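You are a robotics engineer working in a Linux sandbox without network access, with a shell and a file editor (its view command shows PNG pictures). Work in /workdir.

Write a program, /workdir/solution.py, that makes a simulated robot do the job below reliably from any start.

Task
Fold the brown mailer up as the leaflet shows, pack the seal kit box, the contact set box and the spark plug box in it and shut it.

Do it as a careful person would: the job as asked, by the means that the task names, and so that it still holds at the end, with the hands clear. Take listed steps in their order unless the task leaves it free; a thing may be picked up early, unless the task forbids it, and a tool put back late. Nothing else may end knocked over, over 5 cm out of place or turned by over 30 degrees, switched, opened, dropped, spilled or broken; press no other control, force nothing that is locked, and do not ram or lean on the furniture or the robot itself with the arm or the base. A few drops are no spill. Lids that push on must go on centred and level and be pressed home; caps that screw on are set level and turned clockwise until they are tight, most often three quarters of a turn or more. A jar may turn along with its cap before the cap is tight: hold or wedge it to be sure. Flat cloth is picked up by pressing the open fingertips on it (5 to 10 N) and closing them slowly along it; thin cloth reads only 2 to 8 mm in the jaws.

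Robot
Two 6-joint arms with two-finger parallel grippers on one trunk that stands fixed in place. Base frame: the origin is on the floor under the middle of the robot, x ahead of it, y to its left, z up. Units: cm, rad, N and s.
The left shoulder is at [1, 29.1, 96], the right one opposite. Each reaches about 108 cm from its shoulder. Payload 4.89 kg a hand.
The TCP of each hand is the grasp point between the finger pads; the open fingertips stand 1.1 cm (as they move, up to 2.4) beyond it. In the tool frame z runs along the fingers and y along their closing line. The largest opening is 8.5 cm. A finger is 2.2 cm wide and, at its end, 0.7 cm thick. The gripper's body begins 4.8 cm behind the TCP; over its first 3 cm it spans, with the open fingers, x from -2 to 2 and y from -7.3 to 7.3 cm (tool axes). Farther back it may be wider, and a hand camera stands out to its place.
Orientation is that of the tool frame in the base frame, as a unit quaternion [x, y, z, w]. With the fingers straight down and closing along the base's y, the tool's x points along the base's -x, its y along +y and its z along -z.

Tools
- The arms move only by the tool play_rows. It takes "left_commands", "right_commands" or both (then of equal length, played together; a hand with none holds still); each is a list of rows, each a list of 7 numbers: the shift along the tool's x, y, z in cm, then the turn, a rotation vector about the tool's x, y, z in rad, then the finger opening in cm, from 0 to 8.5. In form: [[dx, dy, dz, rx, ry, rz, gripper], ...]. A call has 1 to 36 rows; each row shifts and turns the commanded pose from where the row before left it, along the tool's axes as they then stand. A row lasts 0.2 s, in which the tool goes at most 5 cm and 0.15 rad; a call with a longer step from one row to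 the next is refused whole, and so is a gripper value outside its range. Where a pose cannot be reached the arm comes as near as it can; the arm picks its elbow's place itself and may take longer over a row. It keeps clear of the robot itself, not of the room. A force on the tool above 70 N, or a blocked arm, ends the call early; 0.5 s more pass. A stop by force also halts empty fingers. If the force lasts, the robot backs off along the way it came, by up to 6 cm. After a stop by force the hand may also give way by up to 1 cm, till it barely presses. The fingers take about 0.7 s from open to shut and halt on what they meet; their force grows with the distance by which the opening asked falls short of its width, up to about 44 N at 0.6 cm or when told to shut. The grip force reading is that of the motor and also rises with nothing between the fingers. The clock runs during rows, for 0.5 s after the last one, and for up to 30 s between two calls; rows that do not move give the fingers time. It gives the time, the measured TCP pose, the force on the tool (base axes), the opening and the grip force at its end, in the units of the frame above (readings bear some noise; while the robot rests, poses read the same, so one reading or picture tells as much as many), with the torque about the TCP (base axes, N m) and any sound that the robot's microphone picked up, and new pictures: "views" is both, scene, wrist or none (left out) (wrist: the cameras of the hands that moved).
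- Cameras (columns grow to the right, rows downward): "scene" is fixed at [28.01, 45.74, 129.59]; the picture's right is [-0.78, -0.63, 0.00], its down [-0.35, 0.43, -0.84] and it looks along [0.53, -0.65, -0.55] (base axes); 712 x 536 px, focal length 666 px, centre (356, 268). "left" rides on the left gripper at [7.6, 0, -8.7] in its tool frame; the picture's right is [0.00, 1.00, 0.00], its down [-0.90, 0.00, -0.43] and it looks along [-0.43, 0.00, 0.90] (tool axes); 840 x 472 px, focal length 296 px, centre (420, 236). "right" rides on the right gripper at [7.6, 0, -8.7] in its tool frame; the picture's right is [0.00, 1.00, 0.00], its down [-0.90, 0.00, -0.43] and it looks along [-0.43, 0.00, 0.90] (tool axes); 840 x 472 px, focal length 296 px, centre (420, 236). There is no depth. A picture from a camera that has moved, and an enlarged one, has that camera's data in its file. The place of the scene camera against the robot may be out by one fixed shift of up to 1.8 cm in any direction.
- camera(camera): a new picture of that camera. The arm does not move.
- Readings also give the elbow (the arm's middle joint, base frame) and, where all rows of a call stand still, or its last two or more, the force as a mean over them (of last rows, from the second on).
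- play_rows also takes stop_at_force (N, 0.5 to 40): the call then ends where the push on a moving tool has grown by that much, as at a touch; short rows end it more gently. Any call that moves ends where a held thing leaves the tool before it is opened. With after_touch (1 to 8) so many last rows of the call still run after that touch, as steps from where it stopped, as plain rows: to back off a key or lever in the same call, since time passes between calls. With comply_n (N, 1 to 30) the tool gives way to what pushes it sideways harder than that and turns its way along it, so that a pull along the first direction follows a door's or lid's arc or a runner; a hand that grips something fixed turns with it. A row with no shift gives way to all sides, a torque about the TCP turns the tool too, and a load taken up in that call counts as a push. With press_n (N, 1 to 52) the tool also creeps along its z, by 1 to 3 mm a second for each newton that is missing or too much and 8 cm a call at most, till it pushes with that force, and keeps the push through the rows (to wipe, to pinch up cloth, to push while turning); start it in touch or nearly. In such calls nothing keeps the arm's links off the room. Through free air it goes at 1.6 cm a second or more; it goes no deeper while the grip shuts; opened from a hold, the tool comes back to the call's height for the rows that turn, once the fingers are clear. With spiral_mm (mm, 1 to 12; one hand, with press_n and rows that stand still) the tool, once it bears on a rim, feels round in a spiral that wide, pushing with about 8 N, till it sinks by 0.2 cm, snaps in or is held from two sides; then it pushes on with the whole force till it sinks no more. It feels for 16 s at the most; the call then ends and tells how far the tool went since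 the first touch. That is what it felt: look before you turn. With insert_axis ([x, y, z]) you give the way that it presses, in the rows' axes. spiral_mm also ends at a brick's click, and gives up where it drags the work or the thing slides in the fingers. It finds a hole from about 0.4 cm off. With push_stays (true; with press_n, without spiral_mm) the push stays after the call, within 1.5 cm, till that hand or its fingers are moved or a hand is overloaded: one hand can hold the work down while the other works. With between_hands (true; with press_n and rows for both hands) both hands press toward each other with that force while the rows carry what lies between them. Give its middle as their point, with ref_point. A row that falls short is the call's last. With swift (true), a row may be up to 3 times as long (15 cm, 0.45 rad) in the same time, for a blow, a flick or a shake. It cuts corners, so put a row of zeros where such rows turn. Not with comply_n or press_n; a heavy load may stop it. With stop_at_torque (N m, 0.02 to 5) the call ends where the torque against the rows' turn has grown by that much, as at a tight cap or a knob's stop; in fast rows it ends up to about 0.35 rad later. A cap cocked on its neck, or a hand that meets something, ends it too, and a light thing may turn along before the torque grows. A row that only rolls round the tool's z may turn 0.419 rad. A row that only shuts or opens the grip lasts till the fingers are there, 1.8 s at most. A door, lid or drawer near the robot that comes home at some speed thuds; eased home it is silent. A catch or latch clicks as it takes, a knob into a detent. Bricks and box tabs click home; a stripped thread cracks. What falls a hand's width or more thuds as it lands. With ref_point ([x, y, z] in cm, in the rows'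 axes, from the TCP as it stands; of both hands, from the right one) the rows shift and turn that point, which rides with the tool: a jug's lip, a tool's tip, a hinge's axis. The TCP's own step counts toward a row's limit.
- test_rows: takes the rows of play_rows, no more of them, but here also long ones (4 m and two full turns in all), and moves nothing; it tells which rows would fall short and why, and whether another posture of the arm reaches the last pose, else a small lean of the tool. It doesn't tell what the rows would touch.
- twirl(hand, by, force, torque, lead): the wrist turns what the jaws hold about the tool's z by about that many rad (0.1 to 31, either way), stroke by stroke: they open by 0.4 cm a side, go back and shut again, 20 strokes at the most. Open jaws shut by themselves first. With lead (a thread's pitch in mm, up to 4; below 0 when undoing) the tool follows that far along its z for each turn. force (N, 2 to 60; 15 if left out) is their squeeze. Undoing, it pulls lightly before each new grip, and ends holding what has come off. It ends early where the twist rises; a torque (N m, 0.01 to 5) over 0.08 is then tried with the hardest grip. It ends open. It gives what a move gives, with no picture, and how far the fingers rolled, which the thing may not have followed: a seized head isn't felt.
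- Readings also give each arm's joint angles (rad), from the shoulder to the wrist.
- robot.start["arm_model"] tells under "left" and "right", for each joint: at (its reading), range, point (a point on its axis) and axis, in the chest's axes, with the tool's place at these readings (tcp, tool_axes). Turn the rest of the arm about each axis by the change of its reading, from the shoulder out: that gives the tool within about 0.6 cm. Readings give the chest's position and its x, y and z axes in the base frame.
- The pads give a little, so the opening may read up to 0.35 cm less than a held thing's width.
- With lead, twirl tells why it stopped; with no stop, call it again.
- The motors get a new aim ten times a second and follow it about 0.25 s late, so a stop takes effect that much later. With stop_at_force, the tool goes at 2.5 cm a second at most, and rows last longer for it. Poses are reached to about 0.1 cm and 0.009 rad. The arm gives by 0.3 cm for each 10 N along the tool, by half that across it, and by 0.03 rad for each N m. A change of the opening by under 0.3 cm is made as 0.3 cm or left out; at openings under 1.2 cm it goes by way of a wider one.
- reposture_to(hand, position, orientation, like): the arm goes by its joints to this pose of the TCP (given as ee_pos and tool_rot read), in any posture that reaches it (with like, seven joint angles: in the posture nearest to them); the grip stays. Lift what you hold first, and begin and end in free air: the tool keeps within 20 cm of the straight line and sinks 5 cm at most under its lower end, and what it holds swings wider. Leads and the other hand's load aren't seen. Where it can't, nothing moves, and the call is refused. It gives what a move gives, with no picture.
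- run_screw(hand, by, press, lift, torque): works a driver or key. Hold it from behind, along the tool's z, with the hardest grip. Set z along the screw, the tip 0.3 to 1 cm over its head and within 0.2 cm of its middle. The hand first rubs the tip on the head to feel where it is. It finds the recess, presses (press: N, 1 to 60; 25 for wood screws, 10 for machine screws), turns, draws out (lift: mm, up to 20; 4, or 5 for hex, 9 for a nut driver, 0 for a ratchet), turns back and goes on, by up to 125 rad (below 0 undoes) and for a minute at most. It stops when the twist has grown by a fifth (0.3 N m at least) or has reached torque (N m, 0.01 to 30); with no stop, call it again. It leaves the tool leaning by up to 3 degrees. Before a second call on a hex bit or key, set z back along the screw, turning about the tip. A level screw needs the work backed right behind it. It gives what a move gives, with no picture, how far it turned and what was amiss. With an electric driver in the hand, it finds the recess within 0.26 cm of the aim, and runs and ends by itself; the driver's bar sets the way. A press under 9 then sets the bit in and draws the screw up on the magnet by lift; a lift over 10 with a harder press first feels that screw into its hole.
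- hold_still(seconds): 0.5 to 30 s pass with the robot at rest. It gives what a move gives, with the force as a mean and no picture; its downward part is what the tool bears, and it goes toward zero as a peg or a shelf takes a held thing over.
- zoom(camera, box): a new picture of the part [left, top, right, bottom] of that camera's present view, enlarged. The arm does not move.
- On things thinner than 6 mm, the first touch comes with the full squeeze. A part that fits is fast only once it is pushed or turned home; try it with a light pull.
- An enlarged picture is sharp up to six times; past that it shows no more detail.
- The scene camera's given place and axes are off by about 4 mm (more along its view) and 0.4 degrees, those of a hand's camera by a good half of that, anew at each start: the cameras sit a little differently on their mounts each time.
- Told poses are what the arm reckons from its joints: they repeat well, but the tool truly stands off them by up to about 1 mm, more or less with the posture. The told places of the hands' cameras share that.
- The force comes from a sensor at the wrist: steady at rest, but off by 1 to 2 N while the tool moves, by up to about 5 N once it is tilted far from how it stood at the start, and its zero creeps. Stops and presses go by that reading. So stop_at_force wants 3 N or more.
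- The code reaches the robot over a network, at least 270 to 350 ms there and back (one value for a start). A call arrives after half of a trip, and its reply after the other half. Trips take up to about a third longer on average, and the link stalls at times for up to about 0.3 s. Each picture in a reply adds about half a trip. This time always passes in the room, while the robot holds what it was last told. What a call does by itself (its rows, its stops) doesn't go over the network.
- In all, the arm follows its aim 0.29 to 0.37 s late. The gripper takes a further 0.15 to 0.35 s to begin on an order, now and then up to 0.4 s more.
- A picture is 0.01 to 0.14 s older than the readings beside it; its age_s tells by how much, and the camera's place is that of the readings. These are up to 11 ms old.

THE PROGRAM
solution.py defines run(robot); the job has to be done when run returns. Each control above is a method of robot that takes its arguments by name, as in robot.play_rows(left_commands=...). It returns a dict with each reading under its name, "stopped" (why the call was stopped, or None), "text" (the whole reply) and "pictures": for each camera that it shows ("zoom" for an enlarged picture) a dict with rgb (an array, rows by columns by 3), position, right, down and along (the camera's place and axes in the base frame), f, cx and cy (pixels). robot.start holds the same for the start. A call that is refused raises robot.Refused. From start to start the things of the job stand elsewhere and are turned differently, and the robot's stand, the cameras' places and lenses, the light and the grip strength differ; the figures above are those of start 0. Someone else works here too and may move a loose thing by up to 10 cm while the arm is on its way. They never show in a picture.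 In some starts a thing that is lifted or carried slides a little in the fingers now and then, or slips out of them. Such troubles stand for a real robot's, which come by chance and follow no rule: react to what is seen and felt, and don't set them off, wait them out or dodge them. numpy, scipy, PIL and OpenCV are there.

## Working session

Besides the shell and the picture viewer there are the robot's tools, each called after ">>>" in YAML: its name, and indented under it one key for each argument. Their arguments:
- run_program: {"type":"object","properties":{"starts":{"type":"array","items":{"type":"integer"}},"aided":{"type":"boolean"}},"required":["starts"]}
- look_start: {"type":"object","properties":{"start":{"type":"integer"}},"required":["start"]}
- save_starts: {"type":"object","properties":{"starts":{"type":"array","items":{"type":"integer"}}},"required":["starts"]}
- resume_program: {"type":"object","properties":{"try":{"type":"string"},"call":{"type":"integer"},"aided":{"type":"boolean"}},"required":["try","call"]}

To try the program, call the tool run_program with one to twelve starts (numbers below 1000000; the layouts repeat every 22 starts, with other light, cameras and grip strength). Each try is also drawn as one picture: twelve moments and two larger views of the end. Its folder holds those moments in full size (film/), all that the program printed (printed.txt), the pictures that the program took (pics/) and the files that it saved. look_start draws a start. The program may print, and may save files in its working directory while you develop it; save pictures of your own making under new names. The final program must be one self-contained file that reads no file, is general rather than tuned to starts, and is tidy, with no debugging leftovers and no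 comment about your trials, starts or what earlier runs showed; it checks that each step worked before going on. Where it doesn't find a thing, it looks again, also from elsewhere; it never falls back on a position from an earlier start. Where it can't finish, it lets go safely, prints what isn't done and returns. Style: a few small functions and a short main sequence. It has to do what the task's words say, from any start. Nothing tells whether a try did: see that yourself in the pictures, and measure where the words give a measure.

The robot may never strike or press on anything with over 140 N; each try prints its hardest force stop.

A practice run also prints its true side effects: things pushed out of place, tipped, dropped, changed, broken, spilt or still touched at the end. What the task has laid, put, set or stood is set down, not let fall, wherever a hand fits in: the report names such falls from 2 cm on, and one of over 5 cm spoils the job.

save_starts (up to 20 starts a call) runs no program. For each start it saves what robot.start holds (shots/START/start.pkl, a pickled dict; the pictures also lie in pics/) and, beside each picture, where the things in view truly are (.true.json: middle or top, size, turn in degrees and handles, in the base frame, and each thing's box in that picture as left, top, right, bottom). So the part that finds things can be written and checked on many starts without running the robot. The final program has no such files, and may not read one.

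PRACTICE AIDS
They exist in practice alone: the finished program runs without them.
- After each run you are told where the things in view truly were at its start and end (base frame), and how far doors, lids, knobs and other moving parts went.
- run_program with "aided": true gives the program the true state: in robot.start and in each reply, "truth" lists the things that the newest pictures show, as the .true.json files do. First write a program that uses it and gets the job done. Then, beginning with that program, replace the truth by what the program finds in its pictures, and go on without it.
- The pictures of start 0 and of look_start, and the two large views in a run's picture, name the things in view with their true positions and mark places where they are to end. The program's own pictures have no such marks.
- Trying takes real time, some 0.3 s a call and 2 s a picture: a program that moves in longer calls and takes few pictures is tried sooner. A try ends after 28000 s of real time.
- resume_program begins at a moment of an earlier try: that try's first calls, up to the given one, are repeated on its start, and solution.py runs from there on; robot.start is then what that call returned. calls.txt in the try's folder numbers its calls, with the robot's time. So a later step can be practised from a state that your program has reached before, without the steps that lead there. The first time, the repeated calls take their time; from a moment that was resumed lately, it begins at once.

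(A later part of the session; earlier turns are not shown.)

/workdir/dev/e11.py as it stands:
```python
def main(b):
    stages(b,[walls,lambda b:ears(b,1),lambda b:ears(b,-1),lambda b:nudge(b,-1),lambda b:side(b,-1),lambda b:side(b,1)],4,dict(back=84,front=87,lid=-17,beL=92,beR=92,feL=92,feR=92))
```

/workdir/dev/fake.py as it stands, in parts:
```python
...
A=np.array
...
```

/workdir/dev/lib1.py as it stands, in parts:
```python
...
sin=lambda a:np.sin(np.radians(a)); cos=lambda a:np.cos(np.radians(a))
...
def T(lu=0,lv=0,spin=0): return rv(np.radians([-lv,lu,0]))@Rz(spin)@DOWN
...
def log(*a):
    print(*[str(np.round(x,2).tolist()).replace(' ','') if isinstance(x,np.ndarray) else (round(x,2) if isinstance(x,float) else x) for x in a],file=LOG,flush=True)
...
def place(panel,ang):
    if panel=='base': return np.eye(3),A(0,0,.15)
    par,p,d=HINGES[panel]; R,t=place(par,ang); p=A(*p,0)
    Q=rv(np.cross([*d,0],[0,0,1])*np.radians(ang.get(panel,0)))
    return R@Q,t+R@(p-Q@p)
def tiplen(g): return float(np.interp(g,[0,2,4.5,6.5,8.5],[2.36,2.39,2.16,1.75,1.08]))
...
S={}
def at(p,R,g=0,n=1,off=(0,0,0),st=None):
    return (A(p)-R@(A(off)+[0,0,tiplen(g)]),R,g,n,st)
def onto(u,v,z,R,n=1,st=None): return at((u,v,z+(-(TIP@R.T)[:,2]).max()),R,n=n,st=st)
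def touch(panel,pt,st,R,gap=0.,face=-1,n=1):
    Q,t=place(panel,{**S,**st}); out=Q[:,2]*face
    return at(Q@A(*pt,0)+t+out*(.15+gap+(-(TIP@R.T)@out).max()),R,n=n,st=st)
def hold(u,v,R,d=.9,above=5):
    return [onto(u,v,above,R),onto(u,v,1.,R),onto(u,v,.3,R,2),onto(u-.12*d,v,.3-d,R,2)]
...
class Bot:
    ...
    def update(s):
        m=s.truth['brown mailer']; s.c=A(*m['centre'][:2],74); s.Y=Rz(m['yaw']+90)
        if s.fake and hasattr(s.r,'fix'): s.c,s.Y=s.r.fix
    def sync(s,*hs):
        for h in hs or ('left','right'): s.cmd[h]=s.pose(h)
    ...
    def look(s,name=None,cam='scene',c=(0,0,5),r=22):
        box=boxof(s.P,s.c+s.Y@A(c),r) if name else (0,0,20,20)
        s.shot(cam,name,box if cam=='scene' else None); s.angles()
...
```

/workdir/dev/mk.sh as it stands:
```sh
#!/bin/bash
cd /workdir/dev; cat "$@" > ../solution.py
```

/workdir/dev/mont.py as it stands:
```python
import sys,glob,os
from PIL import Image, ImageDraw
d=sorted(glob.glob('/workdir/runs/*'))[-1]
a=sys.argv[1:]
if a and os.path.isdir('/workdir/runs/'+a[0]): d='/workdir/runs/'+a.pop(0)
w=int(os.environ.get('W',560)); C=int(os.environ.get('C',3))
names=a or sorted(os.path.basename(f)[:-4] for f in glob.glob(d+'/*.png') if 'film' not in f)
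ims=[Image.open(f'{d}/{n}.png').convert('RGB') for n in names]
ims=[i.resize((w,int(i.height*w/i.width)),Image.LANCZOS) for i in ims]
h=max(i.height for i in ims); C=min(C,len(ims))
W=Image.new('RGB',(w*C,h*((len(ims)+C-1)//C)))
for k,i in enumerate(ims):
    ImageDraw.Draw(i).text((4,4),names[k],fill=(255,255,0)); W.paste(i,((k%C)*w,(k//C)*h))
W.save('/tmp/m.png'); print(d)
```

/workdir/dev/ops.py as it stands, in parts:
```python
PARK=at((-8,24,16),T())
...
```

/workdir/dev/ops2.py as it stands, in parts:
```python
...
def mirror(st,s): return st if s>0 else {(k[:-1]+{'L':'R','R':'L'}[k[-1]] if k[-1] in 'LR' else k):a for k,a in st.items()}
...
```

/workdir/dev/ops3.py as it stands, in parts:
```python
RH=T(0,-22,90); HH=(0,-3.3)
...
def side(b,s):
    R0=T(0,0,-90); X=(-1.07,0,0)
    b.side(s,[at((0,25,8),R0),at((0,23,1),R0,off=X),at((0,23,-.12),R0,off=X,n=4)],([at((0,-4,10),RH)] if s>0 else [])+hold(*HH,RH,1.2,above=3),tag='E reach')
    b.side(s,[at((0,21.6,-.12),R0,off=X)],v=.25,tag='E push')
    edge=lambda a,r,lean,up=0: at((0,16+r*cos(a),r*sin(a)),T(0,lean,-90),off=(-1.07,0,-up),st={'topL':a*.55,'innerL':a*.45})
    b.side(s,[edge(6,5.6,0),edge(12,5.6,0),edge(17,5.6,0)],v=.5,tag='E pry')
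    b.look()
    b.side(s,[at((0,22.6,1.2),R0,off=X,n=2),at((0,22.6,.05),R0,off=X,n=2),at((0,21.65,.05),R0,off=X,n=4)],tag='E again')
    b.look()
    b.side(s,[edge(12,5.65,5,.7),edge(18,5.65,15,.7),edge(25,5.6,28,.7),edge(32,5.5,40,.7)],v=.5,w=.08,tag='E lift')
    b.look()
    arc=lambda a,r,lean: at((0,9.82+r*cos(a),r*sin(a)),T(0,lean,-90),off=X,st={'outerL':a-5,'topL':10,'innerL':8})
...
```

```bash
cd /workdir/dev; cat $(W=600 C=2 python3 mont.py)/log.txt
```

```text
    back=84 beL=94 beR=93 feL=92 feR=91 front=87 lid=-15 wingL=1 wingR=1 ([66.3, 4.1, 74.1], 1.0, 0)
2  t 152.6 L [-0.2,3.2,2.1] F[1,-1,-1] R F[-4,4,-2] 
3 E reach t 157.8 L [-0.0,3.3,0.6] F[-1,-2,24] R [0.0,-24.1,-0.0] F[-1,-1,4] 
4 E push t 160.1 L F[-1,-1,24] R [0.1,-23.0,0.0] F[-2,-12,5] 
5 E pry t 162.2 L F[-1,-1,24] R [0.0,-22.8,1.6] F[0,-13,2] 
    back=84 beL=94 feL=92 feR=91 front=87 innerR=8 lid=-15 topR=8 wingL=1 ([66.3, 4.1, 74.1], 1.0, 0)
7 E again t 165.4 L F[-1,-1,24] R [0.0,-23.0,0.0] F[0,-10,1] 
    back=84 beL=94 feL=92 feR=91 front=87 innerR=1 lid=-15 topR=1 wingL=1 ([66.3, 4.1, 74.1], 1.0, 0)
9 E lift t 169.3 L F[-2,2,24] R [0.1,-21.7,2.0] F[-4,-18,6] 
    back=84 beL=94 beR=93 feL=92 front=87 innerR=18 lid=-15 topR=12 wingL=1 ([66.3, 4.3, 74.1], 1.0, 0)
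11 E under t 172.9 L F[-2,2,25] R [0.0,-16.2,5.8] F[-1,1,-2] 
    back=84 beL=94 beR=93 feL=92 feR=91 front=87 innerR=9 outerR=45 topR=6 wingR=1 ([66.3, 4.3, 74.1], 1.0, 0)
13 E raise t 177.9 L F[-2,2,25] R [0.0,-5.3,7.5] F[2,-1,3] 
    back=84 beL=94 beR=93 feL=92 feR=91 front=87 innerR=16 lid=-15 outerR=90 topR=59 wingR=1 ([66.3, 4.3, 74.1], 1.0, 0)
15 E open t 181.3 L F[-2,2,25] R [0.1,-7.9,7.0] F[2,0,2] 4.67 
    back=84 beL=94 beR=93 feL=92 feR=91 front=87 innerR=14 lid=-15 outerR=83 topR=74 wingR=1 ([66.3, 4.3, 74.1], 1.0, 0)
17 E down t 184.6 L F[-3,7,24] R [0.1,-8.8,3.4] F[-5,-30,15] 6.0 
    back=84 beL=93 beR=94 feL=92 feR=96 front=87 innerR=57 lid=-15 outerR=91 topR=86 wingR=1 ([66.4, 4.6, 74.1], 1.0, 0)
19 E close t 189.0 L F[-3,6,24] R [0.1,-9.5,3.0] F[2,-9,4] 5.04 
    back=84 beL=93 beR=93 feL=92 feR=94 front=86 innerR=82 lid=-15 outerR=91 topR=82 wingR=1 ([66.4, 4.6, 74.1], 1.0, 0)
21 E pinch t 197.1 L F[-2,6,24] R [0.1,-9.6,3.0] F[1,-5,6] 4.77 
    back=84 beL=93 beR=93 feL=92 feR=93 front=86 innerR=95 lid=-15 outerR=91 topR=74 wingR=1 ([66.4, 4.6, 74.1], 1.0, 0)
23 E leave t 206.5 L F[0,-1,2] R [-1.2,-11.8,10.8] F[0,0,1] stopped in row 7 (right hand): the held thing left the tool; the comma heard: click, click
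    back=87 beL=93 beR=90 feL=92 feR=90 front=88 innerR=102 lid=-16 outerR=90 topR=77 wingR=1 ([66.3, 4.6, 74.1], 1.0, 0)
```

View /tmp/m.png

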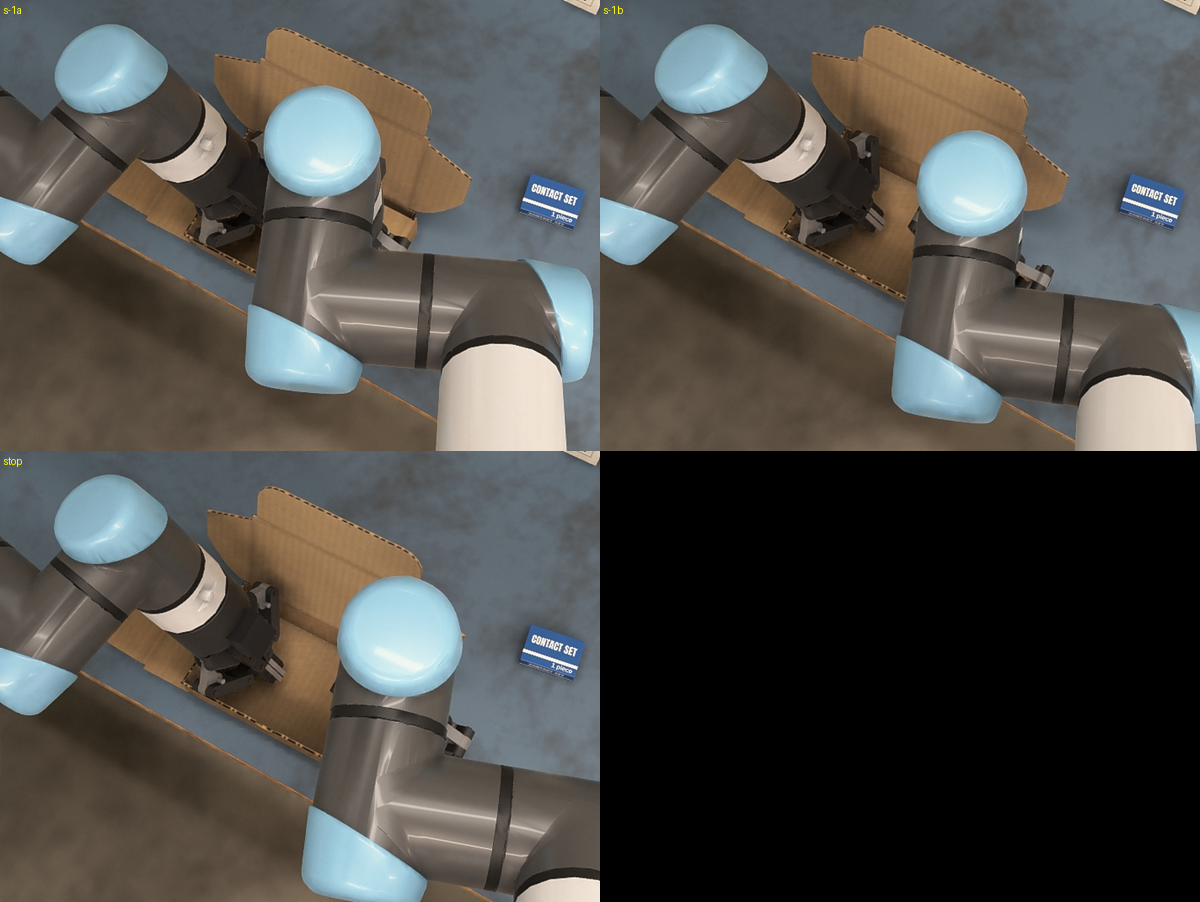

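```bash
cd /workdir/dev
python3 - <<'E'
s=open('ops3.py').read()
i=s.index("    b.side(s,[at((0,21.6,-.12)")
s=s[:i]+'''    b.side(s,[at((0,21.55,-.12),R0,off=X)],v=.25,tag='E push')
    def edge(p,over=.42):
        st={'topL':p*.5,'innerL':p*.5}; Q,t=place('innerL',st)
        return at(Q@A(0,21.95-over,-.15)+t,R0,off=X,st=st)
    b.side(s,[edge(p) for p in (8,20,32,45,58,72)],v=.8,tag='E pry')
    b.look(); S.update(topL=13,innerL=13,topR=13,innerR=13) if s<0 else S.update(topL=13,innerL=13)
    RU=T(0,38,-90)
    b.side(s,[edge(72,-1.2),at((0,24,5),T(0,15,-90)),onto(0,24,.3,RU,2)],v=2.5,tag='E again')
    b.look()
    arc=lambda a,r,lean=38: at((0,9.82+r*cos(a),r*sin(a)),T(0,lean,-90),off=X,st={'outerL':a-6})
    inner=lambda o,p,R,r=4.7: touch('innerL',(0,16.3+r),{'outerL':o,'topL':p*.55,'innerL':p*.45},R)
    b.side(s,[onto(0,21,.3,RU),arc(16,8.9),arc(24,8.5),arc(36,8.5),arc(50,8.5)],v=1,tag='E under')
    b.look()
    b.side(s,[inner(65,25,T(0,30,-80),2.5),inner(88,25,T(0,25,-55),2.7),inner(90,40,T(0,15,-25),3),inner(90,60,T(0,5,0),3.2),inner(90,80,T(),3.3)],v=1.2,tag='E raise')
    b.look()
    jaw=lambda vin,g,z,p,n=1: at((0,vin+g/2,z),T(),g=g,n=n,st={'outerL':90,'topL':min(85,p*.6),'innerL':p-min(85,p*.6)})
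    b.side(s,[jaw(6.3,g,7.1,80,2) for g in (1.5,3,4.3,5.5,5.5)],tag='E open')
    b.look()
    b.side(s,[jaw(6.3,5.5,5,110)],v=.6,tag='E down')
    b.look()
    b.side(s,[jaw(6.3,4.8,4.4,120,2),jaw(6.3,4.1,3.8,128,2),jaw(6.7,3.6,3,138,2)],tag='E in')
    b.look()
    b.side(s,[jaw(7.5,2.8,2.9,150,3),jaw(8.3,1.9,2.9,163,3)],tag='E close')
    b.look()
    b.side(s,[jaw(9,1,2.9,180,3),jaw(9.2,.6,2.9,180,4)],tag='E pinch')
    b.look(); S.update(mirror(dict(outerL=90,topL=80,innerL=100,feL=90,beL=90),s))
    b.side(s,[at((0,9.5,2.9),T(),g=2.6,n=3)],tag='E let go')
    b.side(s,[at((0,9.5,10),T(),g=2.6),PARK],tag='E leave')
    b.side(s,None,[onto(*HH,1.5,RH,2),at((0,-4,10),RH)],tag='E release')
    b.look('s%dc'%s); b.update()
'''
open('ops3.py','w').write(s)
E
./mk.sh lib1.py ops.py ops2.py ops3.py e11.py; python3 fake.py 45
```

```text
58 E under (12) Rpad-innerR:-0.1@6 Rlink-innerR:0.0@7
66 E in (6) Rpad-beR:0.7@4 Rpad-feR:0.7@4
68 E close (6) Rpad-feR:0.5@0 Rpad-beR:0.5@0 Rlink-topR:0.5@3 Rpad-outerR:0.6@0 Rlink-outerR:0.6@3
70 E pinch (7) Rpad-beR:-0.0@3 Rpad-feR:-0.0@3 Rpad-outerR:0.5@0 Rlink-topR:0.5@3 Rpad-innerR:0.5@3 Rlink-innerR:0.6@2 Rpad-topR:0.6@3 Rlink-outerR:0.7@2
77 E push (6) Lpad-innerL:0.1@5
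78 E pry (12) Lpad-innerL:0.5@0
82 E under (12) Lpad-innerL:-0.1@3 Llink-innerL:0.0@7
90 E in (6) Lpad-beL:0.7@4 Lpad-feL:0.7@4
92 E close (6) Llink-topL:0.5@3 Lpad-feL:0.5@0 Lpad-beL:0.5@0 Lpad-outerL:0.6@0 Llink-outerL:0.6@3
94 E pinch (7) Lpad-beL:-0.1@3 Lpad-feL:-0.1@3 Lpad-outerL:0.5@0 Lpad-innerL:0.5@0 Llink-topL:0.5@3 Llink-innerL:0.6@1 Lpad-topL:0.6@3 Llink-outerL:0.7@2
t 200.7000000000001 calls 99
```

>>> resume_program:
  try: "020_start45"
  call: 54
  aided: true

```text
start 45: the program ran to its end; ended at 237 s after 44 calls; force stops 0; side effects: pk box is still touched; pk box left side is still touched; pk box left inner is still touched; picture: runs/022_start45/film.png
truly, at the start (base frame, cm): brown mailer middle [66.4, 4.2, 74.1], turned -89.0 degrees; seal kit box middle [85.7, -33.1, 74.9], turned 91.0 degrees; brown mailer inside top [66.8, 4.2, 74.3], turned -89.0 degrees; contact set box middle [81.7, -16.3, 74.9], turned -81.0 degrees; spark plug box middle [91.9, 34.4, 75.1], turned -142.0 degrees; brown mailer right inner wall middle [66.7, -14.9, 74.1], turned to 0.0 degrees (shut 90.0, open 0.0); brown mailer right wall top middle [66.6, -11.8, 74.1], turned to 0.0 degrees (shut 90.0, open 0.0); brown mailer left inner wall middle [66.1, 23.4, 74.1], turned to 0.0 degrees (shut 90.0, open 0.0); brown mailer right front ear middle [58.1, -7.9, 74.1], turned to -0.0 degrees (shut 90.0, open 0.0); brown mailer right outer wall middle [66.6, -8.5, 74.1], turned to -0.0 degrees (shut 90.0, open 0.0); brown mailer left wall top middle [66.1, 20.2, 74.1], turned to 0.0 degrees (shut 90.0, open 0.0); brown mailer left outer wall middle [66.2, 17.0, 74.1], turned to -0.0 degrees (shut 90.0, open 0.0); brown mailer left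 back ear middle [74.6, 16.3, 74.1], turned to 0.0 degrees (shut 90.0, open 0.0); brown mailer right back ear middle [75.0, -7.6, 74.1], turned to 0.0 degrees (shut 90.0, open 0.0); brown mailer left front ear middle [57.8, 16.1, 74.1], turned to -0.0 degrees (shut 90.0, open 0.0); brown mailer left lid wing middle [83.2, 15.3, 74.1], turned to 0.0 degrees (shut 90.0, open 0.0)
truly, at the end (base frame, cm): brown mailer middle [66.3, 4.1, 74.1], turned -89.0 degrees; seal kit box middle [85.7, -33.1, 74.9], turned 91.0 degrees; brown mailer inside top [66.7, 4.1, 74.3], turned -89.0 degrees; contact set box middle [81.7, -16.3, 74.9], turned -81.0 degrees; spark plug box middle [91.9, 34.4, 75.1], turned -142.0 degrees; brown mailer left wall top middle [66.2, 13.8, 80.3], turned to 21.9 degrees (shut 90.0, open 0.0); brown mailer left inner wall middle [66.2, 12.5, 78.0], turned to 134.5 degrees (shut 90.0, open 0.0); brown mailer left outer wall middle [66.2, 13.9, 77.1], turned to 90.4 degrees (shut 90.0, open 0.0); brown mailer left front ear middle [62.9, 13.5, 77.0], turned to 90.2 degrees (shut 90.0, open 0.0); brown mailer left back ear middle [69.6, 13.7, 77.1], turned to 89.9 degrees (shut 90.0, open 0.0); brown mailer right front ear middle [63.2, -5.5, 77.0], turned to 89.4 degrees (shut 90.0, open 0.0); brown mailer right back ear middle [69.9, -5.4, 77.1], turned to 88.3 degrees (shut 90.0, open 0.0); brown mailer front wall middle [60.5, 4.0, 77.0], turned to 86.9 degrees (shut 90.0, open 0.0); brown mailer back wall middle [72.3, 4.2, 77.1], turned to 84.7 degrees (shut 90.0, open 0.0); brown mailer right outer wall middle [66.5, -7.5, 76.4], turned to 51.6 degrees (shut 90.0, open 0.0); brown mailer right inner wall middle [66.5, -6.9, 80.7], turned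 to 76.4 degrees (shut 90.0, open 0.0)
truly, parts that move: brown mailer right inner wall turns from 90 (shut) to 0 (open) degrees: 0 at the start, 0 to 134.8 on the way, 76.4 at the end; brown mailer right wall top turns from 90 (shut) to 0 (open) degrees: 0 at the start, -0.5 to 51.9 on the way, 24.8 at the end; brown mailer left inner wall turns from 90 (shut) to 0 (open) degrees: 0 at the start, 0 to 134.5 on the way, 134.5 at the end; brown mailer right front ear turns from 90 (shut) to 0 (open) degrees: -0 at the start, -0 to 90.8 on the way, 89.4 at the end; brown mailer right outer wall turns from 90 (shut) to 0 (open) degrees: -0 at the start, -0 to 90.5 on the way, 51.6 at the end; brown mailer left wall top turns from 90 (shut) to 0 (open) degrees: 0 at the start, -0.8 to 21.9 on the way, 21.9 at the end; brown mailer left outer wall turns from 90 (shut) to 0 (open) degrees: -0 at the start, -0 to 90.5 on the way, 90.4 at the end; brown mailer left back ear turns from 90 (shut) to 0 (open) degrees: 0 at the start, 0 to 93.6 on the way, 89.9 at the end
```

```bash
cd /workdir/dev; cat $(W=600 C=2 python3 mont.py)/log.txt
```

```text
    back=84 beL=94 beR=93 feL=92 feR=91 front=87 lid=-15 wingL=1 wingR=1 ([66.3, 4.1, 74.1], 1.0, 0)
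2  t 152.6 L [-0.2,3.2,2.1] F[1,-1,-1] R F[-4,4,-2] 
3 E reach t 157.8 L [-0.0,3.4,0.6] F[-3,1,24] R [0.0,-24.0,-0.0] F[0,-1,3] 
4 E push t 160.1 L F[-3,1,24] R [0.1,-23.0,0.0] F[-1,-12,5] 
5 E pry t 163.6 L F[-2,1,24] R [0.0,-19.1,5.6] F[0,-3,4] 
    back=84 beL=94 beR=93 feL=92 feR=91 front=87 innerR=63 topR=11 wingR=1 ([66.3, 4.1, 74.1], 1.0, 0)
7 E again t 166.6 L F[-1,-2,24] R [0.0,-24.0,1.0] F[-1,2,0] 
    back=84 beL=94 beR=93 feL=92 front=87 innerR=30 lid=-15 wingL=1 ([66.3, 4.1, 74.1], 1.0, 0)
9 E under t 170.7 L F[-3,1,25] R [-0.0,-16.1,5.8] F[-1,0,-2] 
    back=84 beL=94 beR=93 feL=92 feR=91 front=87 innerR=46 outerR=36 topR=7 wingR=1 ([66.3, 4.1, 74.1], 1.0, 0)
11 E raise t 176.0 L F[-3,0,25] R [-0.0,-6.2,7.3] F[1,0,2] 
    back=84 beL=94 beR=93 feL=92 feR=91 front=87 innerR=70 lid=-15 outerR=89 topR=12 wingR=1 ([66.3, 4.1, 74.1], 1.0, 0)
13 E open t 179.6 L F[-3,1,25] R [0.0,-9.1,7.2] F[0,0,2] 5.57 
    back=84 beL=94 beR=93 feL=92 feR=91 front=87 innerR=80 outerR=84 topR=10 wingR=1 ([66.3, 4.1, 74.1], 1.0, 0)
15 E down t 182.0 L F[-3,1,25] R [0.0,-9.0,5.1] F[1,0,2] 5.57 
    back=84 beL=94 beR=93 feL=92 feR=91 front=87 innerR=106 outerR=86 topR=10 wingR=1 ([66.3, 4.1, 74.1], 1.0, 0)
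17 E in t 184.9 L F[-2,1,24] R [0.0,-8.4,3.1] F[1,1,2] 3.59 
    back=84 beL=94 beR=89 feL=92 feR=91 front=87 innerR=130 outerR=88 topR=10 wingR=1 ([66.3, 4.1, 74.1], 1.0, 0)
19 E close t 187.7 L F[-3,0,25] R [-0.0,-9.0,2.9] F[3,7,0] 2.03 
    back=85 beL=94 beR=90 feL=92 feR=90 front=87 innerR=134 outerR=90 topR=23 wingR=1 ([66.3, 4.1, 74.1], 1.0, 0)
21 E pinch t 191.9 L F[-3,0,25] R [0.0,-9.5,2.9] F[1,1,0] 1.12 
    back=85 beL=94 beR=90 feL=92 feR=90 front=87 innerR=124 outerR=90 topR=52 wingR=1 ([66.3, 4.1, 74.1], 1.0, 0)
23 E let go t 194.5 L F[-3,0,25] R [0.0,-9.5,2.9] F[1,1,2] 2.68 
24 E leave t 197.1 L F[-2,-1,24] R [-8.0,-24.1,16.0] F[1,0,0] 
25 E release t 199.3 L [0.0,4.0,10.0] F[1,-1,-1] R F[1,0,0] 
    back=84 beL=94 beR=88 feL=92 feR=89 front=87 innerR=76 lid=-15 wingL=1 ([66.3, 4.1, 74.1], 1.0, 0)
27 E reach t 205.1 L [-0.0,24.1,0.0] F[1,-1,1] R [0.0,-3.3,0.6] F[-3,-2,23] 
28 E push t 207.3 L [-0.1,23.1,0.0] F[-1,10,3] R F[-3,-2,23] 
29 E pry t 210.8 L [-0.0,19.1,5.6] F[1,2,2] R F[-3,-2,23] 
    back=84 beL=94 beR=88 feL=92 feR=89 front=87 innerL=60 innerR=76 outerR=52 topL=13 topR=25 ([66.3, 4.1, 74.1], 1.0, 0)
31 E again t 214.1 L [-0.1,24.1,1.0] F[0,-1,0] R F[-3,-2,23] 
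    back=84 beR=88 feR=89 front=87 innerL=28 innerR=76 lid=-15 outerR=52 topL=-1 topR=25 wingR=1 ([66.3, 4.1, 74.1], 1.0, 0)
33 E under t 218.1 L [-0.0,16.2,5.9] F[1,1,-1] R F[-3,-2,23] 
    back=84 beL=94 beR=88 feL=92 feR=89 front=87 innerL=44 innerR=76 outerL=36 outerR=52 topL=7 topR=25 ([66.3, 4.1, 74.1], 1.0, 0)
35 E raise t 223.3 L [-0.1,6.2,7.4] F[0,2,2] R F[-3,-2,23] 
    back=84 beL=94 beR=88 feL=92 feR=89 front=87 innerL=66 innerR=76 outerL=90 outerR=52 topL=14 wingL=1 ([66.3, 4.1, 74.1], 1.0, 0)
37 E open t 227.0 L [-0.1,9.1,7.2] F[1,0,1] 5.47 R F[-3,-2,23] 
    back=84 beL=94 beR=88 feL=92 feR=89 front=87 innerL=80 innerR=76 outerL=83 outerR=52 topL=11 wingL=1 ([66.3, 4.1, 74.1], 1.0, 0)
39 E down t 229.4 L [-0.1,9.1,5.1] F[1,0,1] 5.47 R F[-3,-2,23] 
    back=84 beL=94 beR=88 feL=92 feR=89 front=87 innerL=106 innerR=76 outerL=85 outerR=52 topL=11 wingL=1 ([66.3, 4.1, 74.1], 1.0, 0)
41 E in t 232.2 L [-0.1,8.6,3.1] F[0,-1,2] 3.59 R F[-3,-2,23] 
    back=84 beL=89 beR=88 feL=91 feR=89 front=87 innerL=130 innerR=76 outerL=88 outerR=52 topL=10 topR=25 ([66.3, 4.1, 74.1], 1.0, 0)
43 E close t 235.9 L [-0.1,9.0,2.9] F[0,-3,0] 2.07 R F[-1,0,4] stopped in row 6 (left hand): the held thing left the tool; the comman
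    back=85 beL=90 beR=88 feL=90 feR=89 front=87 innerL=134 innerR=76 outerL=90 outerR=52 topL=22 topR=25 ([66.3, 4.1, 74.1], 1.0, 0)
```

```bash
cd /workdir/dev
python3 - <<'E'
s=open('ops3.py').read()
i=s.index("    b.side(s,[edge(p) for p in (8,20")
j=s.index("    b.side(s,[at((0,9.5,2.9),T(),g=2.6,n=3)]")
s=s[:i]+'''    b.side(s,[edge(4),edge(8),edge(8,-.6)],v=.4,tag='E pry')
    b.look()
    b.side(s,[at((0,22.5,.03),R0,off=X,n=2),at((0,22.5,.03),R0,off=X,n=1),at((0,21.7,.03),R0,off=X,n=3)],tag='E again')
    b.look()
    def ramp(p,lean,over):
        st={'topL':p*.5,'innerL':p*.5}; Q,t=place('innerL',st)
        return at(Q@A(0,21.95-over,-.15)+t,T(0,lean,-90),off=(-1.07,0,-.7),st=st)
    b.side(s,[ramp(12,8,.25),ramp(16,20,.25),ramp(20,32,.25),ramp(23,42,.25)],v=.5,w=.09,tag='E lift')
    b.look()
    arc=lambda a,r,lean=42: at((0,9.82+r*cos(a),r*sin(a)),T(0,lean,-90),off=X,st={'outerL':a-3,'topL':8,'innerL':8})
    inner=lambda o,p,R,r=4.7: touch('innerL',(0,16.3+r),{'outerL':o,'topL':max(p-14,p/2),'innerL':min(14,p/2)},R)
    b.side(s,[arc(13,9.8),arc(22,8.5),arc(36,8.3),arc(50,8.3,38)],v=1,tag='E under')
    b.look()
    b.side(s,[inner(65,15,T(0,30,-80),2.2),inner(88,15,T(0,25,-55),2.2),inner(90,40,T(0,15,-25),2.3),inner(90,65,T(0,5,0),2.6),inner(90,82,T(),3.1)],v=1.2,tag='E raise')
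    b.look()
    jaw=lambda vin,g,z,p,n=1: at((0,vin+g/2,z),T(),g=g,n=n,st={'outerL':90,'topL':min(85,p*.8),'innerL':p-min(85,p*.8)})
    b.side(s,[jaw(6.3,g,6.9,82,2) for g in (1.5,3,4.3,5.5,5.5)],tag='E open')
    b.look()
    b.side(s,[jaw(6.3,5.5,5,110)],v=.6,tag='E down')
    b.look()
    b.side(s,[jaw(6.3,4.8,4.4,120,2),jaw(6.3,4.1,3.8,128,2),jaw(6.8,3.6,3,138,2),jaw(7.7,3.6,2.9,150,3)],tag='E in')
    b.look()
    b.side(s,[jaw(9.5-g/2,g,2.9,180,2) for g in (2.7,1.8,0)],tag='E pinch')
    log({k:v for k,v in b.last.items() if 'left' not in k and 'right' not in k and k not in('pictures','truth')})
    b.look(); S.update(mirror(dict(outerL=90,topL=80,innerL=100,feL=90,beL=90),s))
'''+s[j:]
open('ops3.py','w').write(s)
E
./mk.sh lib1.py ops.py ops2.py ops3.py e11.py; python3 fake.py 45 | grep -v pinch | cut -c1-200
```

```text
60 E under (10) Rlink-innerR:-0.1@6 Rpad-innerR:0.5@4
62 E raise (17) Rlink-innerR:0.4@0
84 E under (10) Llink-innerL:-0.1@6 Lpad-innerL:0.5@3
86 E raise (17) Llink-innerL:0.4@0
t 199.10000000000002 calls 99
```

>>> resume_program:
  try: "020_start45"
  call: 54
  aided: true

```text
start 45: the program ran to its end; ended at 247 s after 50 calls; force stops 0; side effects: none; picture: runs/023_start45/film.png
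truly, at the start (base frame, cm): brown mailer middle [66.4, 4.2, 74.1], turned -89.0 degrees; seal kit box middle [85.7, -33.1, 74.9], turned 91.0 degrees; brown mailer inside top [66.8, 4.2, 74.3], turned -89.0 degrees; contact set box middle [81.7, -16.3, 74.9], turned -81.0 degrees; spark plug box middle [91.9, 34.4, 75.1], turned -142.0 degrees; brown mailer right inner wall middle [66.7, -14.9, 74.1], turned to 0.0 degrees (shut 90.0, open 0.0); brown mailer right wall top middle [66.6, -11.8, 74.1], turned to 0.0 degrees (shut 90.0, open 0.0); brown mailer left inner wall middle [66.1, 23.4, 74.1], turned to 0.0 degrees (shut 90.0, open 0.0); brown mailer right front ear middle [58.1, -7.9, 74.1], turned to -0.0 degrees (shut 90.0, open 0.0); brown mailer right outer wall middle [66.6, -8.5, 74.1], turned to -0.0 degrees (shut 90.0, open 0.0); brown mailer left wall top middle [66.1, 20.2, 74.1], turned to 0.0 degrees (shut 90.0, open 0.0); brown mailer left outer wall middle [66.2, 17.0, 74.1], turned to -0.0 degrees (shut 90.0, open 0.0); brown mailer left back ear middle [74.6, 16.3, 74.1], turned to 0.0 degrees (shut 90.0, open 0.0); brown mailer right back ear middle [75.0, -7.6, 74.1], turned to 0.0 degrees (shut 90.0, open 0.0); brown mailer left front ear middle [57.8, 16.1, 74.1], turned to -0.0 degrees (shut 90.0, open 0.0); brown mailer left lid wing middle [83.2, 15.3, 74.1], turned to 0.0 degrees (shut 90.0, open 0.0)
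truly, at the end (base frame, cm): brown mailer middle [66.3, 4.2, 74.1], turned -89.0 degrees; seal kit box middle [85.7, -33.1, 74.9], turned 91.0 degrees; brown mailer inside top [66.7, 4.2, 74.3], turned -89.0 degrees; contact set box middle [81.7, -16.3, 74.9], turned -81.0 degrees; spark plug box middle [91.9, 34.4, 75.1], turned -142.0 degrees; brown mailer right wall top middle [66.5, -5.4, 80.0], turned to 74.2 degrees (shut 90.0, open 0.0); brown mailer lid middle [74.3, 4.3, 85.1], turned to -15.2 degrees (shut 90.0, open 0.0); brown mailer right inner wall middle [66.5, -5.0, 77.3], turned to 104.8 degrees (shut 90.0, open 0.0); brown mailer right lid wing middle [74.5, -6.5, 85.2], turned to 1.1 degrees (shut 90.0, open 0.0); brown mailer right outer wall middle [66.5, -5.7, 77.1], turned to 89.7 degrees (shut 90.0, open 0.0); brown mailer right back ear middle [69.9, -5.3, 77.1], turned to 89.5 degrees (shut 90.0, open 0.0); brown mailer right front ear middle [63.2, -5.4, 77.0], turned to 89.5 degrees (shut 90.0, open 0.0); brown mailer front wall middle [60.5, 4.1, 77.0], turned to 87.3 degrees (shut 90.0, open 0.0); brown mailer back wall middle [72.2, 4.3, 77.1], turned to 85.3 degrees (shut 90.0, open 0.0); brown mailer tuck flap middle [77.1, 4.3, 92.6], turned to -0.0 degrees (shut 90.0, open 0.0); brown mailer left inner wall middle [66.1, 15.3, 81.0], turned to 39.6 degrees (shut 90.0, open 0.0)
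truly, parts that move: brown mailer right inner wall turns from 90 (shut) to 0 (open) degrees: 0 at the start, 0 to 109.6 on the way, 104.8 at the end; brown mailer right wall top turns from 90 (shut) to 0 (open) degrees: 0 at the start, 0 to 90.2 on the way, 74.2 at the end; brown mailer left inner wall turns from 90 (shut) to 0 (open) degrees: 0 at the start, 0 to 74.3 on the way, 39.6 at the end; brown mailer right front ear turns from 90 (shut) to 0 (open) degrees: -0 at the start, -0 to 92.1 on the way, 89.5 at the end; brown mailer right outer wall turns from 90 (shut) to 0 (open) degrees: -0 at the start, -0 to 90.5 on the way, 89.7 at the end; brown mailer left wall top turns from 90 (shut) to 0 (open) degrees: 0 at the start, 0 to 95.2 on the way, 86.8 at the end; brown mailer left outer wall turns from 90 (shut) to 0 (open) degrees: -0 at the start, -0 to 90.6 on the way, 88.6 at the end; brown mailer left back ear turns from 90 (shut) to 0 (open) degrees: 0 at the start, 0 to 95.1 on the way, 88.6 at the end
```

```bash
cd /workdir/dev; cat $(W=600 C=2 python3 mont.py)/log.txt | sed -E 's/ (back|front|[bf]e[LR]|lid|wing[LR])=[-0-9]+//g' | cut -c1-900
```

```text
    ([66.3, 4.1, 74.1], 1.0, 0)
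2  t 152.6 L [-0.2,3.2,2.1] F[1,-1,-1] R F[-4,4,-2] 
3 E reach t 157.8 L [-0.0,3.4,0.6] F[-3,1,24] R [0.0,-24.0,-0.0] F[0,-1,3] 
4 E push t 160.1 L F[-3,1,24] R [0.1,-23.0,0.0] F[-1,-12,5] 
5 E pry t 162.4 L F[-3,1,24] R [0.0,-23.6,0.9] F[0,0,0] 
    innerR=1 topR=1 ([66.3, 4.1, 74.1], 1.0, 0)
7 E again t 165.2 L F[-3,1,24] R [0.0,-23.0,0.0] F[0,-8,1] 
    innerR=1 topR=1 ([66.3, 4.1, 74.1], 1.0, 0)
9 E lift t 168.8 L F[-3,1,25] R [0.0,-21.7,1.0] F[-1,1,-2] 
    innerR=5 outerR=8 topR=5 ([66.3, 4.1, 74.1], 1.0, 0)
11 E under t 172.4 L F[-3,1,24] R [0.0,-16.1,5.7] F[-1,-1,-1] 
    outerR=50 topR=2 ([66.3, 4.1, 74.1], 1.0, 0)
13 E raise t 177.4 L F[-3,1,24] R [0.0,-6.2,6.9] F[1,-2,2] 
    innerR=11 outerR=90 topR=68 ([66.3, 4.1, 74.1], 1.0, 0)
15 E open t 181.1 L F[-3,1,24] R [0.0,-9.1,7.0] F[1,0,2] 5.57 
    innerR=9 outerR=82 topR=79 ([66.3, 4.1, 74.1], 1.0, 0)
17 E down t 183.5 L F[-2,1,24] R [0.0,-8.9,5.3] F[0,2,5] 5.6 
    innerR=30 outerR=83 topR=80 ([66.3, 4.1, 74.1], 1.0, 0)
19 E in t 186.9 L F[-3,1,24] R [-0.0,-9.4,2.8] F[1,3,0] 3.48 
    innerR=64 outerR=88 topR=90 ([66.3, 4.1, 74.1], 1.0, 0)
21 E pinch t 190.6 L F[-2,1,24] R [-0.1,-9.5,3.0] F[-1,-2,4] 0.91 
{'stopped': None, 'text': "t: 190.6\nleft_ee_pos: [66.21, 8.35, 76.82]\nleft_tool_rot: [0.689, 0.699, -0.133, 0.139]\nleft_wrist_force: [-2.1, 0.8, 24.0]\nleft_moment: [0.18, 0.14, -0.03]\nleft_gripper_width: 0.0\nleft_gripper_force: 22.4\nleft_joint angles: [0.18, 0.716, 0.0, 1.716, 2.515, 1.192, -1.36]\nleft_elbow: [33.31, 36.3, 128.09]\nright_ee_pos: [66.41, -5.43, 79.34]\nright_tool_rot: [-0.01, 1.0, 0.001, -0.001]\nright_wrist_force: [-1.4, -1.6, 4.5]\nright_moment: [0.0, 0.14, -0.07]\nright_gripper_width: 0.91\nright_gripper_force: 31.3\nright_joint angles: [0.353, 0.733, 0.0, 1.499, 2.231, 1.569, 0.333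]\nright_elbow: [32.5, -31.5, 127.61]\nright joints allow a turn about the tool's z of: [2.618, -3.316]\nchest position: [-0.05, -0.01, 95.99]\nchest axes: [[1.0, 0.0, 0.0007], [0.0, 1.0, 0.0], [-0.0007, 0.0, 1.0]]", 't': 190.6, 'chest position': [-0.05, -0.01, 95.99], 'chest axes': 
    innerR=110 outerR=90 topR=71 ([66.3, 4.1, 74.1], 1.0, 0)
23 E let go t 194.2 L F[-2,1,24] R [-0.0,-9.5,2.9] F[0,0,1] 2.6 
24 E leave t 196.9 L F[-2,0,24] R [-8.0,-24.0,16.1] F[2,1,1] 
25 E release t 199.0 L [0.0,4.1,10.0] F[0,-1,0] R F[1,0,1] 
    innerR=106 outerR=90 topR=73 ([66.3, 4.1, 74.1], 1.0, 0)
27 E reach t 204.6 L [-0.0,24.1,0.0] F[1,0,2] R [0.1,-3.3,0.6] F[-3,-2,22] 
28 E push t 206.9 L [-0.1,23.1,-0.0] F[-1,10,2] R F[-3,-2,23] 
29 E pry t 209.2 L [-0.0,23.6,0.9] F[0,-1,0] R F[-3,-2,23] 
    innerL=1 innerR=106 outerR=90 topL=1 topR=73 ([66.3, 4.1, 74.1], 1.0, 0)
31 E again t 212.0 L [-0.1,23.1,0.1] F[0,5,0] R F[-3,-2,23] 
    innerL=1 innerR=106 outerR=90 topL=1 topR=74 ([66.3, 4.1, 74.1], 1.0, 0)
33 E lift t 215.6 L [-0.1,21.7,1.0] F[0,-1,-1] R F[-3,-2,23] 
    innerL=5 innerR=105 outerL=8 outerR=90 topL=5 topR=74 ([66.3, 4.1, 74.1], 1.0, 0)
35 E under t 219.3 L [-0.0,16.1,5.8] F[1,1,-1] R F[-3,-2,23] 
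    innerL=5 innerR=105 outerL=48 outerR=90 topL=6 topR=74 ([66.3, 4.1, 74.1], 1.0, 0)
37 E raise t 224.4 L [-0.1,6.3,7.0] F[1,1,2] R F[-3,-1,24] 
    innerL=11 innerR=105 outerL=91 outerR=90 topL=67 topR=74 ([66.3, 4.1, 74.1], 1.0, 0)
39 E open t 228.0 L [-0.0,9.1,7.0] F[-1,-1,2] 5.57 R F[-3,-2,23] 
    innerL=9 innerR=105 outerL=84 outerR=90 topL=76 topR=74 ([66.3, 4.1, 74.1], 1.0, 0)
41 E down t 230.4 L [-0.0,9.1,5.2] F[-1,-1,5] 5.6 R F[-2,-1,23] 
    innerL=28 innerR=105 outerL=85 outerR=90 topL=82 topR=74 ([66.3, 4.1, 74.1], 1.0, 0)
43 E in t 233.8 L [-0.1,9.5,3.0] F[0,-4,0] 3.69 R F[-3,-1,23] 
    innerL=57 innerR=105 outerL=89 outerR=90 topL=95 topR=74 ([66.3, 4.1, 74.1], 1.0, 0)
45 E pinch t 237.7 L [-0.1,9.3,3.0] F[0,-8,0] 1.81 R F[-2,-1,24] 
{'stopped': None, 'text': "t: 237.7\nleft_ee_pos: [66.05, 13.42, 79.34]\nleft_tool_rot: [-0.007, 1.0, -0.01, -0.002]\nleft_wrist_force: [0.6, -7.5, -0.3]\nleft_moment: [-0.58, 0.01, 0.07]\nleft_gripper_width: 1.81\nleft_gripper_force: 31.5\nleft_joint angles: [0.234, 0.656, 0.0, 1.648, 2.304, 1.552, 0.25]\nleft_elbow: [31.0, 35.31, 129.71]\nright_ee_pos: [66.43, -0.04, 76.8]\nright_tool_rot: [0.7, -0.688, -0.133, -0.14]\nright_wrist_force: [-2.3, -0.6, 23.5]\nright_moment: [-0.15, 0.17, 0.02]\nright_gripper_width: 0.0\nright_gripper_force: 22.0\nright_joint angles: [0.302, 0.787, 0.0, 1.583, 2.496, 1.203, -1.262]\nright_elbow: [34.49, -32.41, 126.0]\nleft joints allow a turn about the tool's z of: [3.316, -2.793]\nchest position: [-0.04, -0.03, 95.99]\nchest axes: [[1.0, 0.0, 0.0005], [0.0, 1.0, 0.0002], [-0.0005, -0.0002, 1.0]]", 't': 237.7, 'chest position': [-0.04, -0.03, 95.99], 'che
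    innerL=74 innerR=105 outerL=89 outerR=90 topL=89 topR=74 ([66.3, 4.2, 74.1], 1.0, 0)
47 E let go t 240.7 L [-0.1,9.5,3.0] F[0,-1,2] 2.64 R F[-2,-1,23] 
48 E leave t 244.1 L [-8.0,24.0,16.1] F[0,0,-1] R F[-4,0,24] 
49 E release t 246.1 L F[0,-1,-1] R [0.0,-4.0,10.0] F[0,1,-1] 
    innerL=40 innerR=105 outerR=90 topR=74 ([66.3, 4.2, 74.1], 1.0, 0)
```

```bash
cd /workdir/dev; grep -c heard ../runs/023_start45/log.txt; sed -n 96,100p ../runs/023_start45/calls.txt
cat > e12.py <<'E'
RH=T(0,-22,90); HH=(0,-3.3)
def seat(b,s):
    j=lambda z,g=0,n=1: [at((0,9.5,z+tiplen(g)-2.36),T(),g=g,n=n)]
    def go(w,tag):
        try: b.side(s,w,tag=tag)
        except Stop: pass
        b.look()
    go(j(2.9),'pinch')
    if b.last[('left' if s>0 else 'right')+'_gripper_width']>1.2: go(j(3.6,n=4),'up')
    go(j(2.5,n=5),'down')
    go(j(2.5,2.6),'open')
    b.side(s,[at((0,9.5,10),T(),g=2.6),at((0,16,12),T(),g=2.6)],tag='leave')
    b.look()
def main(b):
    S.update(back=85,front=87,lid=-15)
    b.cmd['left']=(b.c+b.Y@at((0,9.5,2.9),T())[0],b.Y@T())
    seat(b,1)
    b.sync()
    b.side(1,hold(0,3.3,T(0,22,-90),1.2,above=10),[onto(*HH,2,RH,2),at((0,-4,10),RH),at((0,-9.5,10),T(),g=2.6)])
    b.side(-1,[at((0,9.5,3),T(),g=2.6)])
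    seat(b,-1)
    b.side(-1,[PARK],[at((0,-4,10),RH),at((-8,-24,16),T())])
    b.look('end')
E
./mk.sh lib1.py ops.py e12.py
```

```text
0
96 230.8 s zoom
97 233.8 s play_rows
98 234.2 s zoom
99 237.7 s play_rows
100 238.0 s zoom
```

>>> resume_program:
  try: "023_start45"
  call: 98
  aided: true

```text
start 45: the program ran to its end; ended at 271 s after 23 calls; force stops 0; side effects: none; picture: runs/024_start45/film.png
truly, at the start (base frame, cm): brown mailer middle [66.4, 4.2, 74.1], turned -89.0 degrees; seal kit box middle [85.7, -33.1, 74.9], turned 91.0 degrees; brown mailer inside top [66.8, 4.2, 74.3], turned -89.0 degrees; contact set box middle [81.7, -16.3, 74.9], turned -81.0 degrees; spark plug box middle [91.9, 34.4, 75.1], turned -142.0 degrees; brown mailer right inner wall middle [66.7, -14.9, 74.1], turned to 0.0 degrees (shut 90.0, open 0.0); brown mailer right wall top middle [66.6, -11.8, 74.1], turned to 0.0 degrees (shut 90.0, open 0.0); brown mailer left inner wall middle [66.1, 23.4, 74.1], turned to 0.0 degrees (shut 90.0, open 0.0); brown mailer right front ear middle [58.1, -7.9, 74.1], turned to -0.0 degrees (shut 90.0, open 0.0); brown mailer right outer wall middle [66.6, -8.5, 74.1], turned to -0.0 degrees (shut 90.0, open 0.0); brown mailer left wall top middle [66.1, 20.2, 74.1], turned to 0.0 degrees (shut 90.0, open 0.0); brown mailer left outer wall middle [66.2, 17.0, 74.1], turned to -0.0 degrees (shut 90.0, open 0.0); brown mailer left back ear middle [74.6, 16.3, 74.1], turned to 0.0 degrees (shut 90.0, open 0.0); brown mailer right back ear middle [75.0, -7.6, 74.1], turned to 0.0 degrees (shut 90.0, open 0.0); brown mailer left front ear middle [57.8, 16.1, 74.1], turned to -0.0 degrees (shut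 90.0, open 0.0); brown mailer left lid wing middle [83.2, 15.3, 74.1], turned to 0.0 degrees (shut 90.0, open 0.0)
truly, at the end (base frame, cm): brown mailer middle [66.4, 4.2, 74.1], turned -89.0 degrees; seal kit box middle [85.7, -33.1, 74.9], turned 91.0 degrees; brown mailer inside top [66.8, 4.2, 74.3], turned -89.0 degrees; contact set box middle [81.7, -16.3, 74.9], turned -81.0 degrees; spark plug box middle [91.9, 34.4, 75.1], turned -142.0 degrees; brown mailer right wall top middle [66.5, -5.4, 80.0], turned to 75.0 degrees (shut 90.0, open 0.0); brown mailer left wall top middle [66.2, 13.7, 80.0], turned to 74.6 degrees (shut 90.0, open 0.0); brown mailer right front ear middle [63.2, -5.4, 77.1], turned to 89.5 degrees (shut 90.0, open 0.0); brown mailer left front ear middle [62.9, 13.6, 77.1], turned to 89.5 degrees (shut 90.0, open 0.0); brown mailer right lid wing middle [74.5, -6.6, 85.2], turned to 1.1 degrees (shut 90.0, open 0.0); brown mailer right outer wall middle [66.5, -5.7, 77.1], turned to 89.7 degrees (shut 90.0, open 0.0); brown mailer left lid wing middle [74.2, 15.1, 85.2], turned to 1.3 degrees (shut 90.0, open 0.0); brown mailer right inner wall middle [66.5, -5.0, 77.3], turned to 104.1 degrees (shut 90.0, open 0.0); brown mailer left outer wall middle [66.2, 14.0, 77.1], turned to 89.7 degrees (shut 90.0, open 0.0); brown mailer left inner wall middle [66.2, 13.3, 77.3], turned to 104.4 degrees (shut 90.0, open 0.0); brown mailer right back ear middle [69.9, -5.3, 77.1], turned to 89.5 degrees (shut 90.0, open 0.0)
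truly, parts that move: brown mailer right inner wall turns from 90 (shut) to 0 (open) degrees: 0 at the start, 0 to 109.6 on the way, 104.1 at the end; brown mailer right wall top turns from 90 (shut) to 0 (open) degrees: 0 at the start, 0 to 90.2 on the way, 75 at the end; brown mailer left inner wall turns from 90 (shut) to 0 (open) degrees: 0 at the start, 0 to 110.4 on the way, 104.4 at the end; brown mailer right front ear turns from 90 (shut) to 0 (open) degrees: -0 at the start, -0 to 92.1 on the way, 89.5 at the end; brown mailer right outer wall turns from 90 (shut) to 0 (open) degrees: -0 at the start, -0 to 90.5 on the way, 89.7 at the end; brown mailer left wall top turns from 90 (shut) to 0 (open) degrees: 0 at the start, 0 to 95.2 on the way, 74.6 at the end; brown mailer left outer wall turns from 90 (shut) to 0 (open) degrees: -0 at the start, -0 to 90.6 on the way, 89.7 at the end; brown mailer left back ear turns from 90 (shut) to 0 (open) degrees: 0 at the start, 0 to 95.1 on the way, 89.5 at the end
```

```bash
cd /workdir/dev; cat $(W=900 C=1 python3 mont.py)/log.txt | sed -E 's/ (back|front|[bf]e[LR]|lid|wing[LR])=[-0-9]+//g' | cut -c1-300
```

```text
    innerL=57 innerR=105 outerL=89 outerR=90 topL=95 topR=74 ([66.3, 4.1, 74.1], 1.0, 0)
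2 pinch t 236.8 L [-0.1,9.3,2.9] F[-1,-7,2] 1.81 R F[-3,0,23] 
    innerL=74 innerR=105 outerL=89 outerR=90 topL=89 topR=74 ([66.3, 4.2, 74.1], 1.0, 0)
4 up t 239.2 L [-0.1,9.6,3.2] F[-1,2,-8] 0.91 R F[-3,-1,24] 
    innerL=110 innerR=105 outerL=90 outerR=90 topL=70 topR=74 ([66.3, 4.2, 74.2], 1.0, 0)
6 down t 241.9 L [-0.0,9.6,3.1] F[-6,5,15] 0.91 R F[-1,0,22] 
    innerL=110 innerR=105 outerL=90 outerR=90 topL=70 topR=74 ([66.4, 4.2, 74.1], 1.0, 0)
8 open t 245.4 L [-0.0,9.6,2.4] F[0,0,0] 2.6 R F[-2,0,23] 
    innerL=106 innerR=105 outerL=90 outerR=90 topL=73 topR=74 ([66.4, 4.2, 74.1], 1.0, 0)
10 leave t 247.8 L [-0.0,16.0,11.9] F[0,0,0] 2.6 R F[-1,0,23] 
    innerR=105 outerL=90 outerR=90 topL=74 topR=74 ([66.4, 4.2, 74.1], 1.0, 0)
12  t 253.3 L [0.1,3.3,0.6] F[0,-1,23] R [-0.1,-9.5,8.9] F[0,0,1] 2.6 
13  t 254.8 L F[0,-1,23] R [-0.2,-9.5,1.9] F[1,0,1] 2.6 
14 pinch t 256.7 L F[0,-1,23] R [-0.2,-9.5,1.9] F[1,1,2] 0.91 
    innerL=105 innerR=106 outerL=90 outerR=90 topL=74 topR=75 ([66.4, 4.2, 74.1], 1.0, 0)
16 down t 259.4 L F[0,-1,23] R [-0.2,-9.5,1.9] F[-2,2,9] 0.91 
    innerL=105 innerR=106 outerL=90 outerR=90 topL=74 topR=75 ([66.4, 4.2, 74.1], 1.0, 0)
18 open t 262.6 L F[0,-1,23] R [-0.2,-9.5,1.4] F[1,0,1] 2.6 
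    innerL=105 innerR=104 outerL=90 outerR=90 topL=74 topR=75 ([66.4, 4.2, 74.1], 1.0, 0)
20 leave t 265.1 L F[0,-1,23] R [-0.1,-16.0,10.9] F[1,0,1] 2.64 
    innerL=104 outerL=90 outerR=90 topL=75 topR=75 ([66.4, 4.2, 74.1], 1.0, 0)
22  t 270.7 L [-8.0,24.0,16.0] F[1,-1,0] R [-7.9,-23.9,15.1] F[1,0,1] 
    innerL=104 innerR=104 outerL=90 outerR=90 topL=75 topR=75 ([66.4, 4.2, 74.1], 1.0, 0)
```

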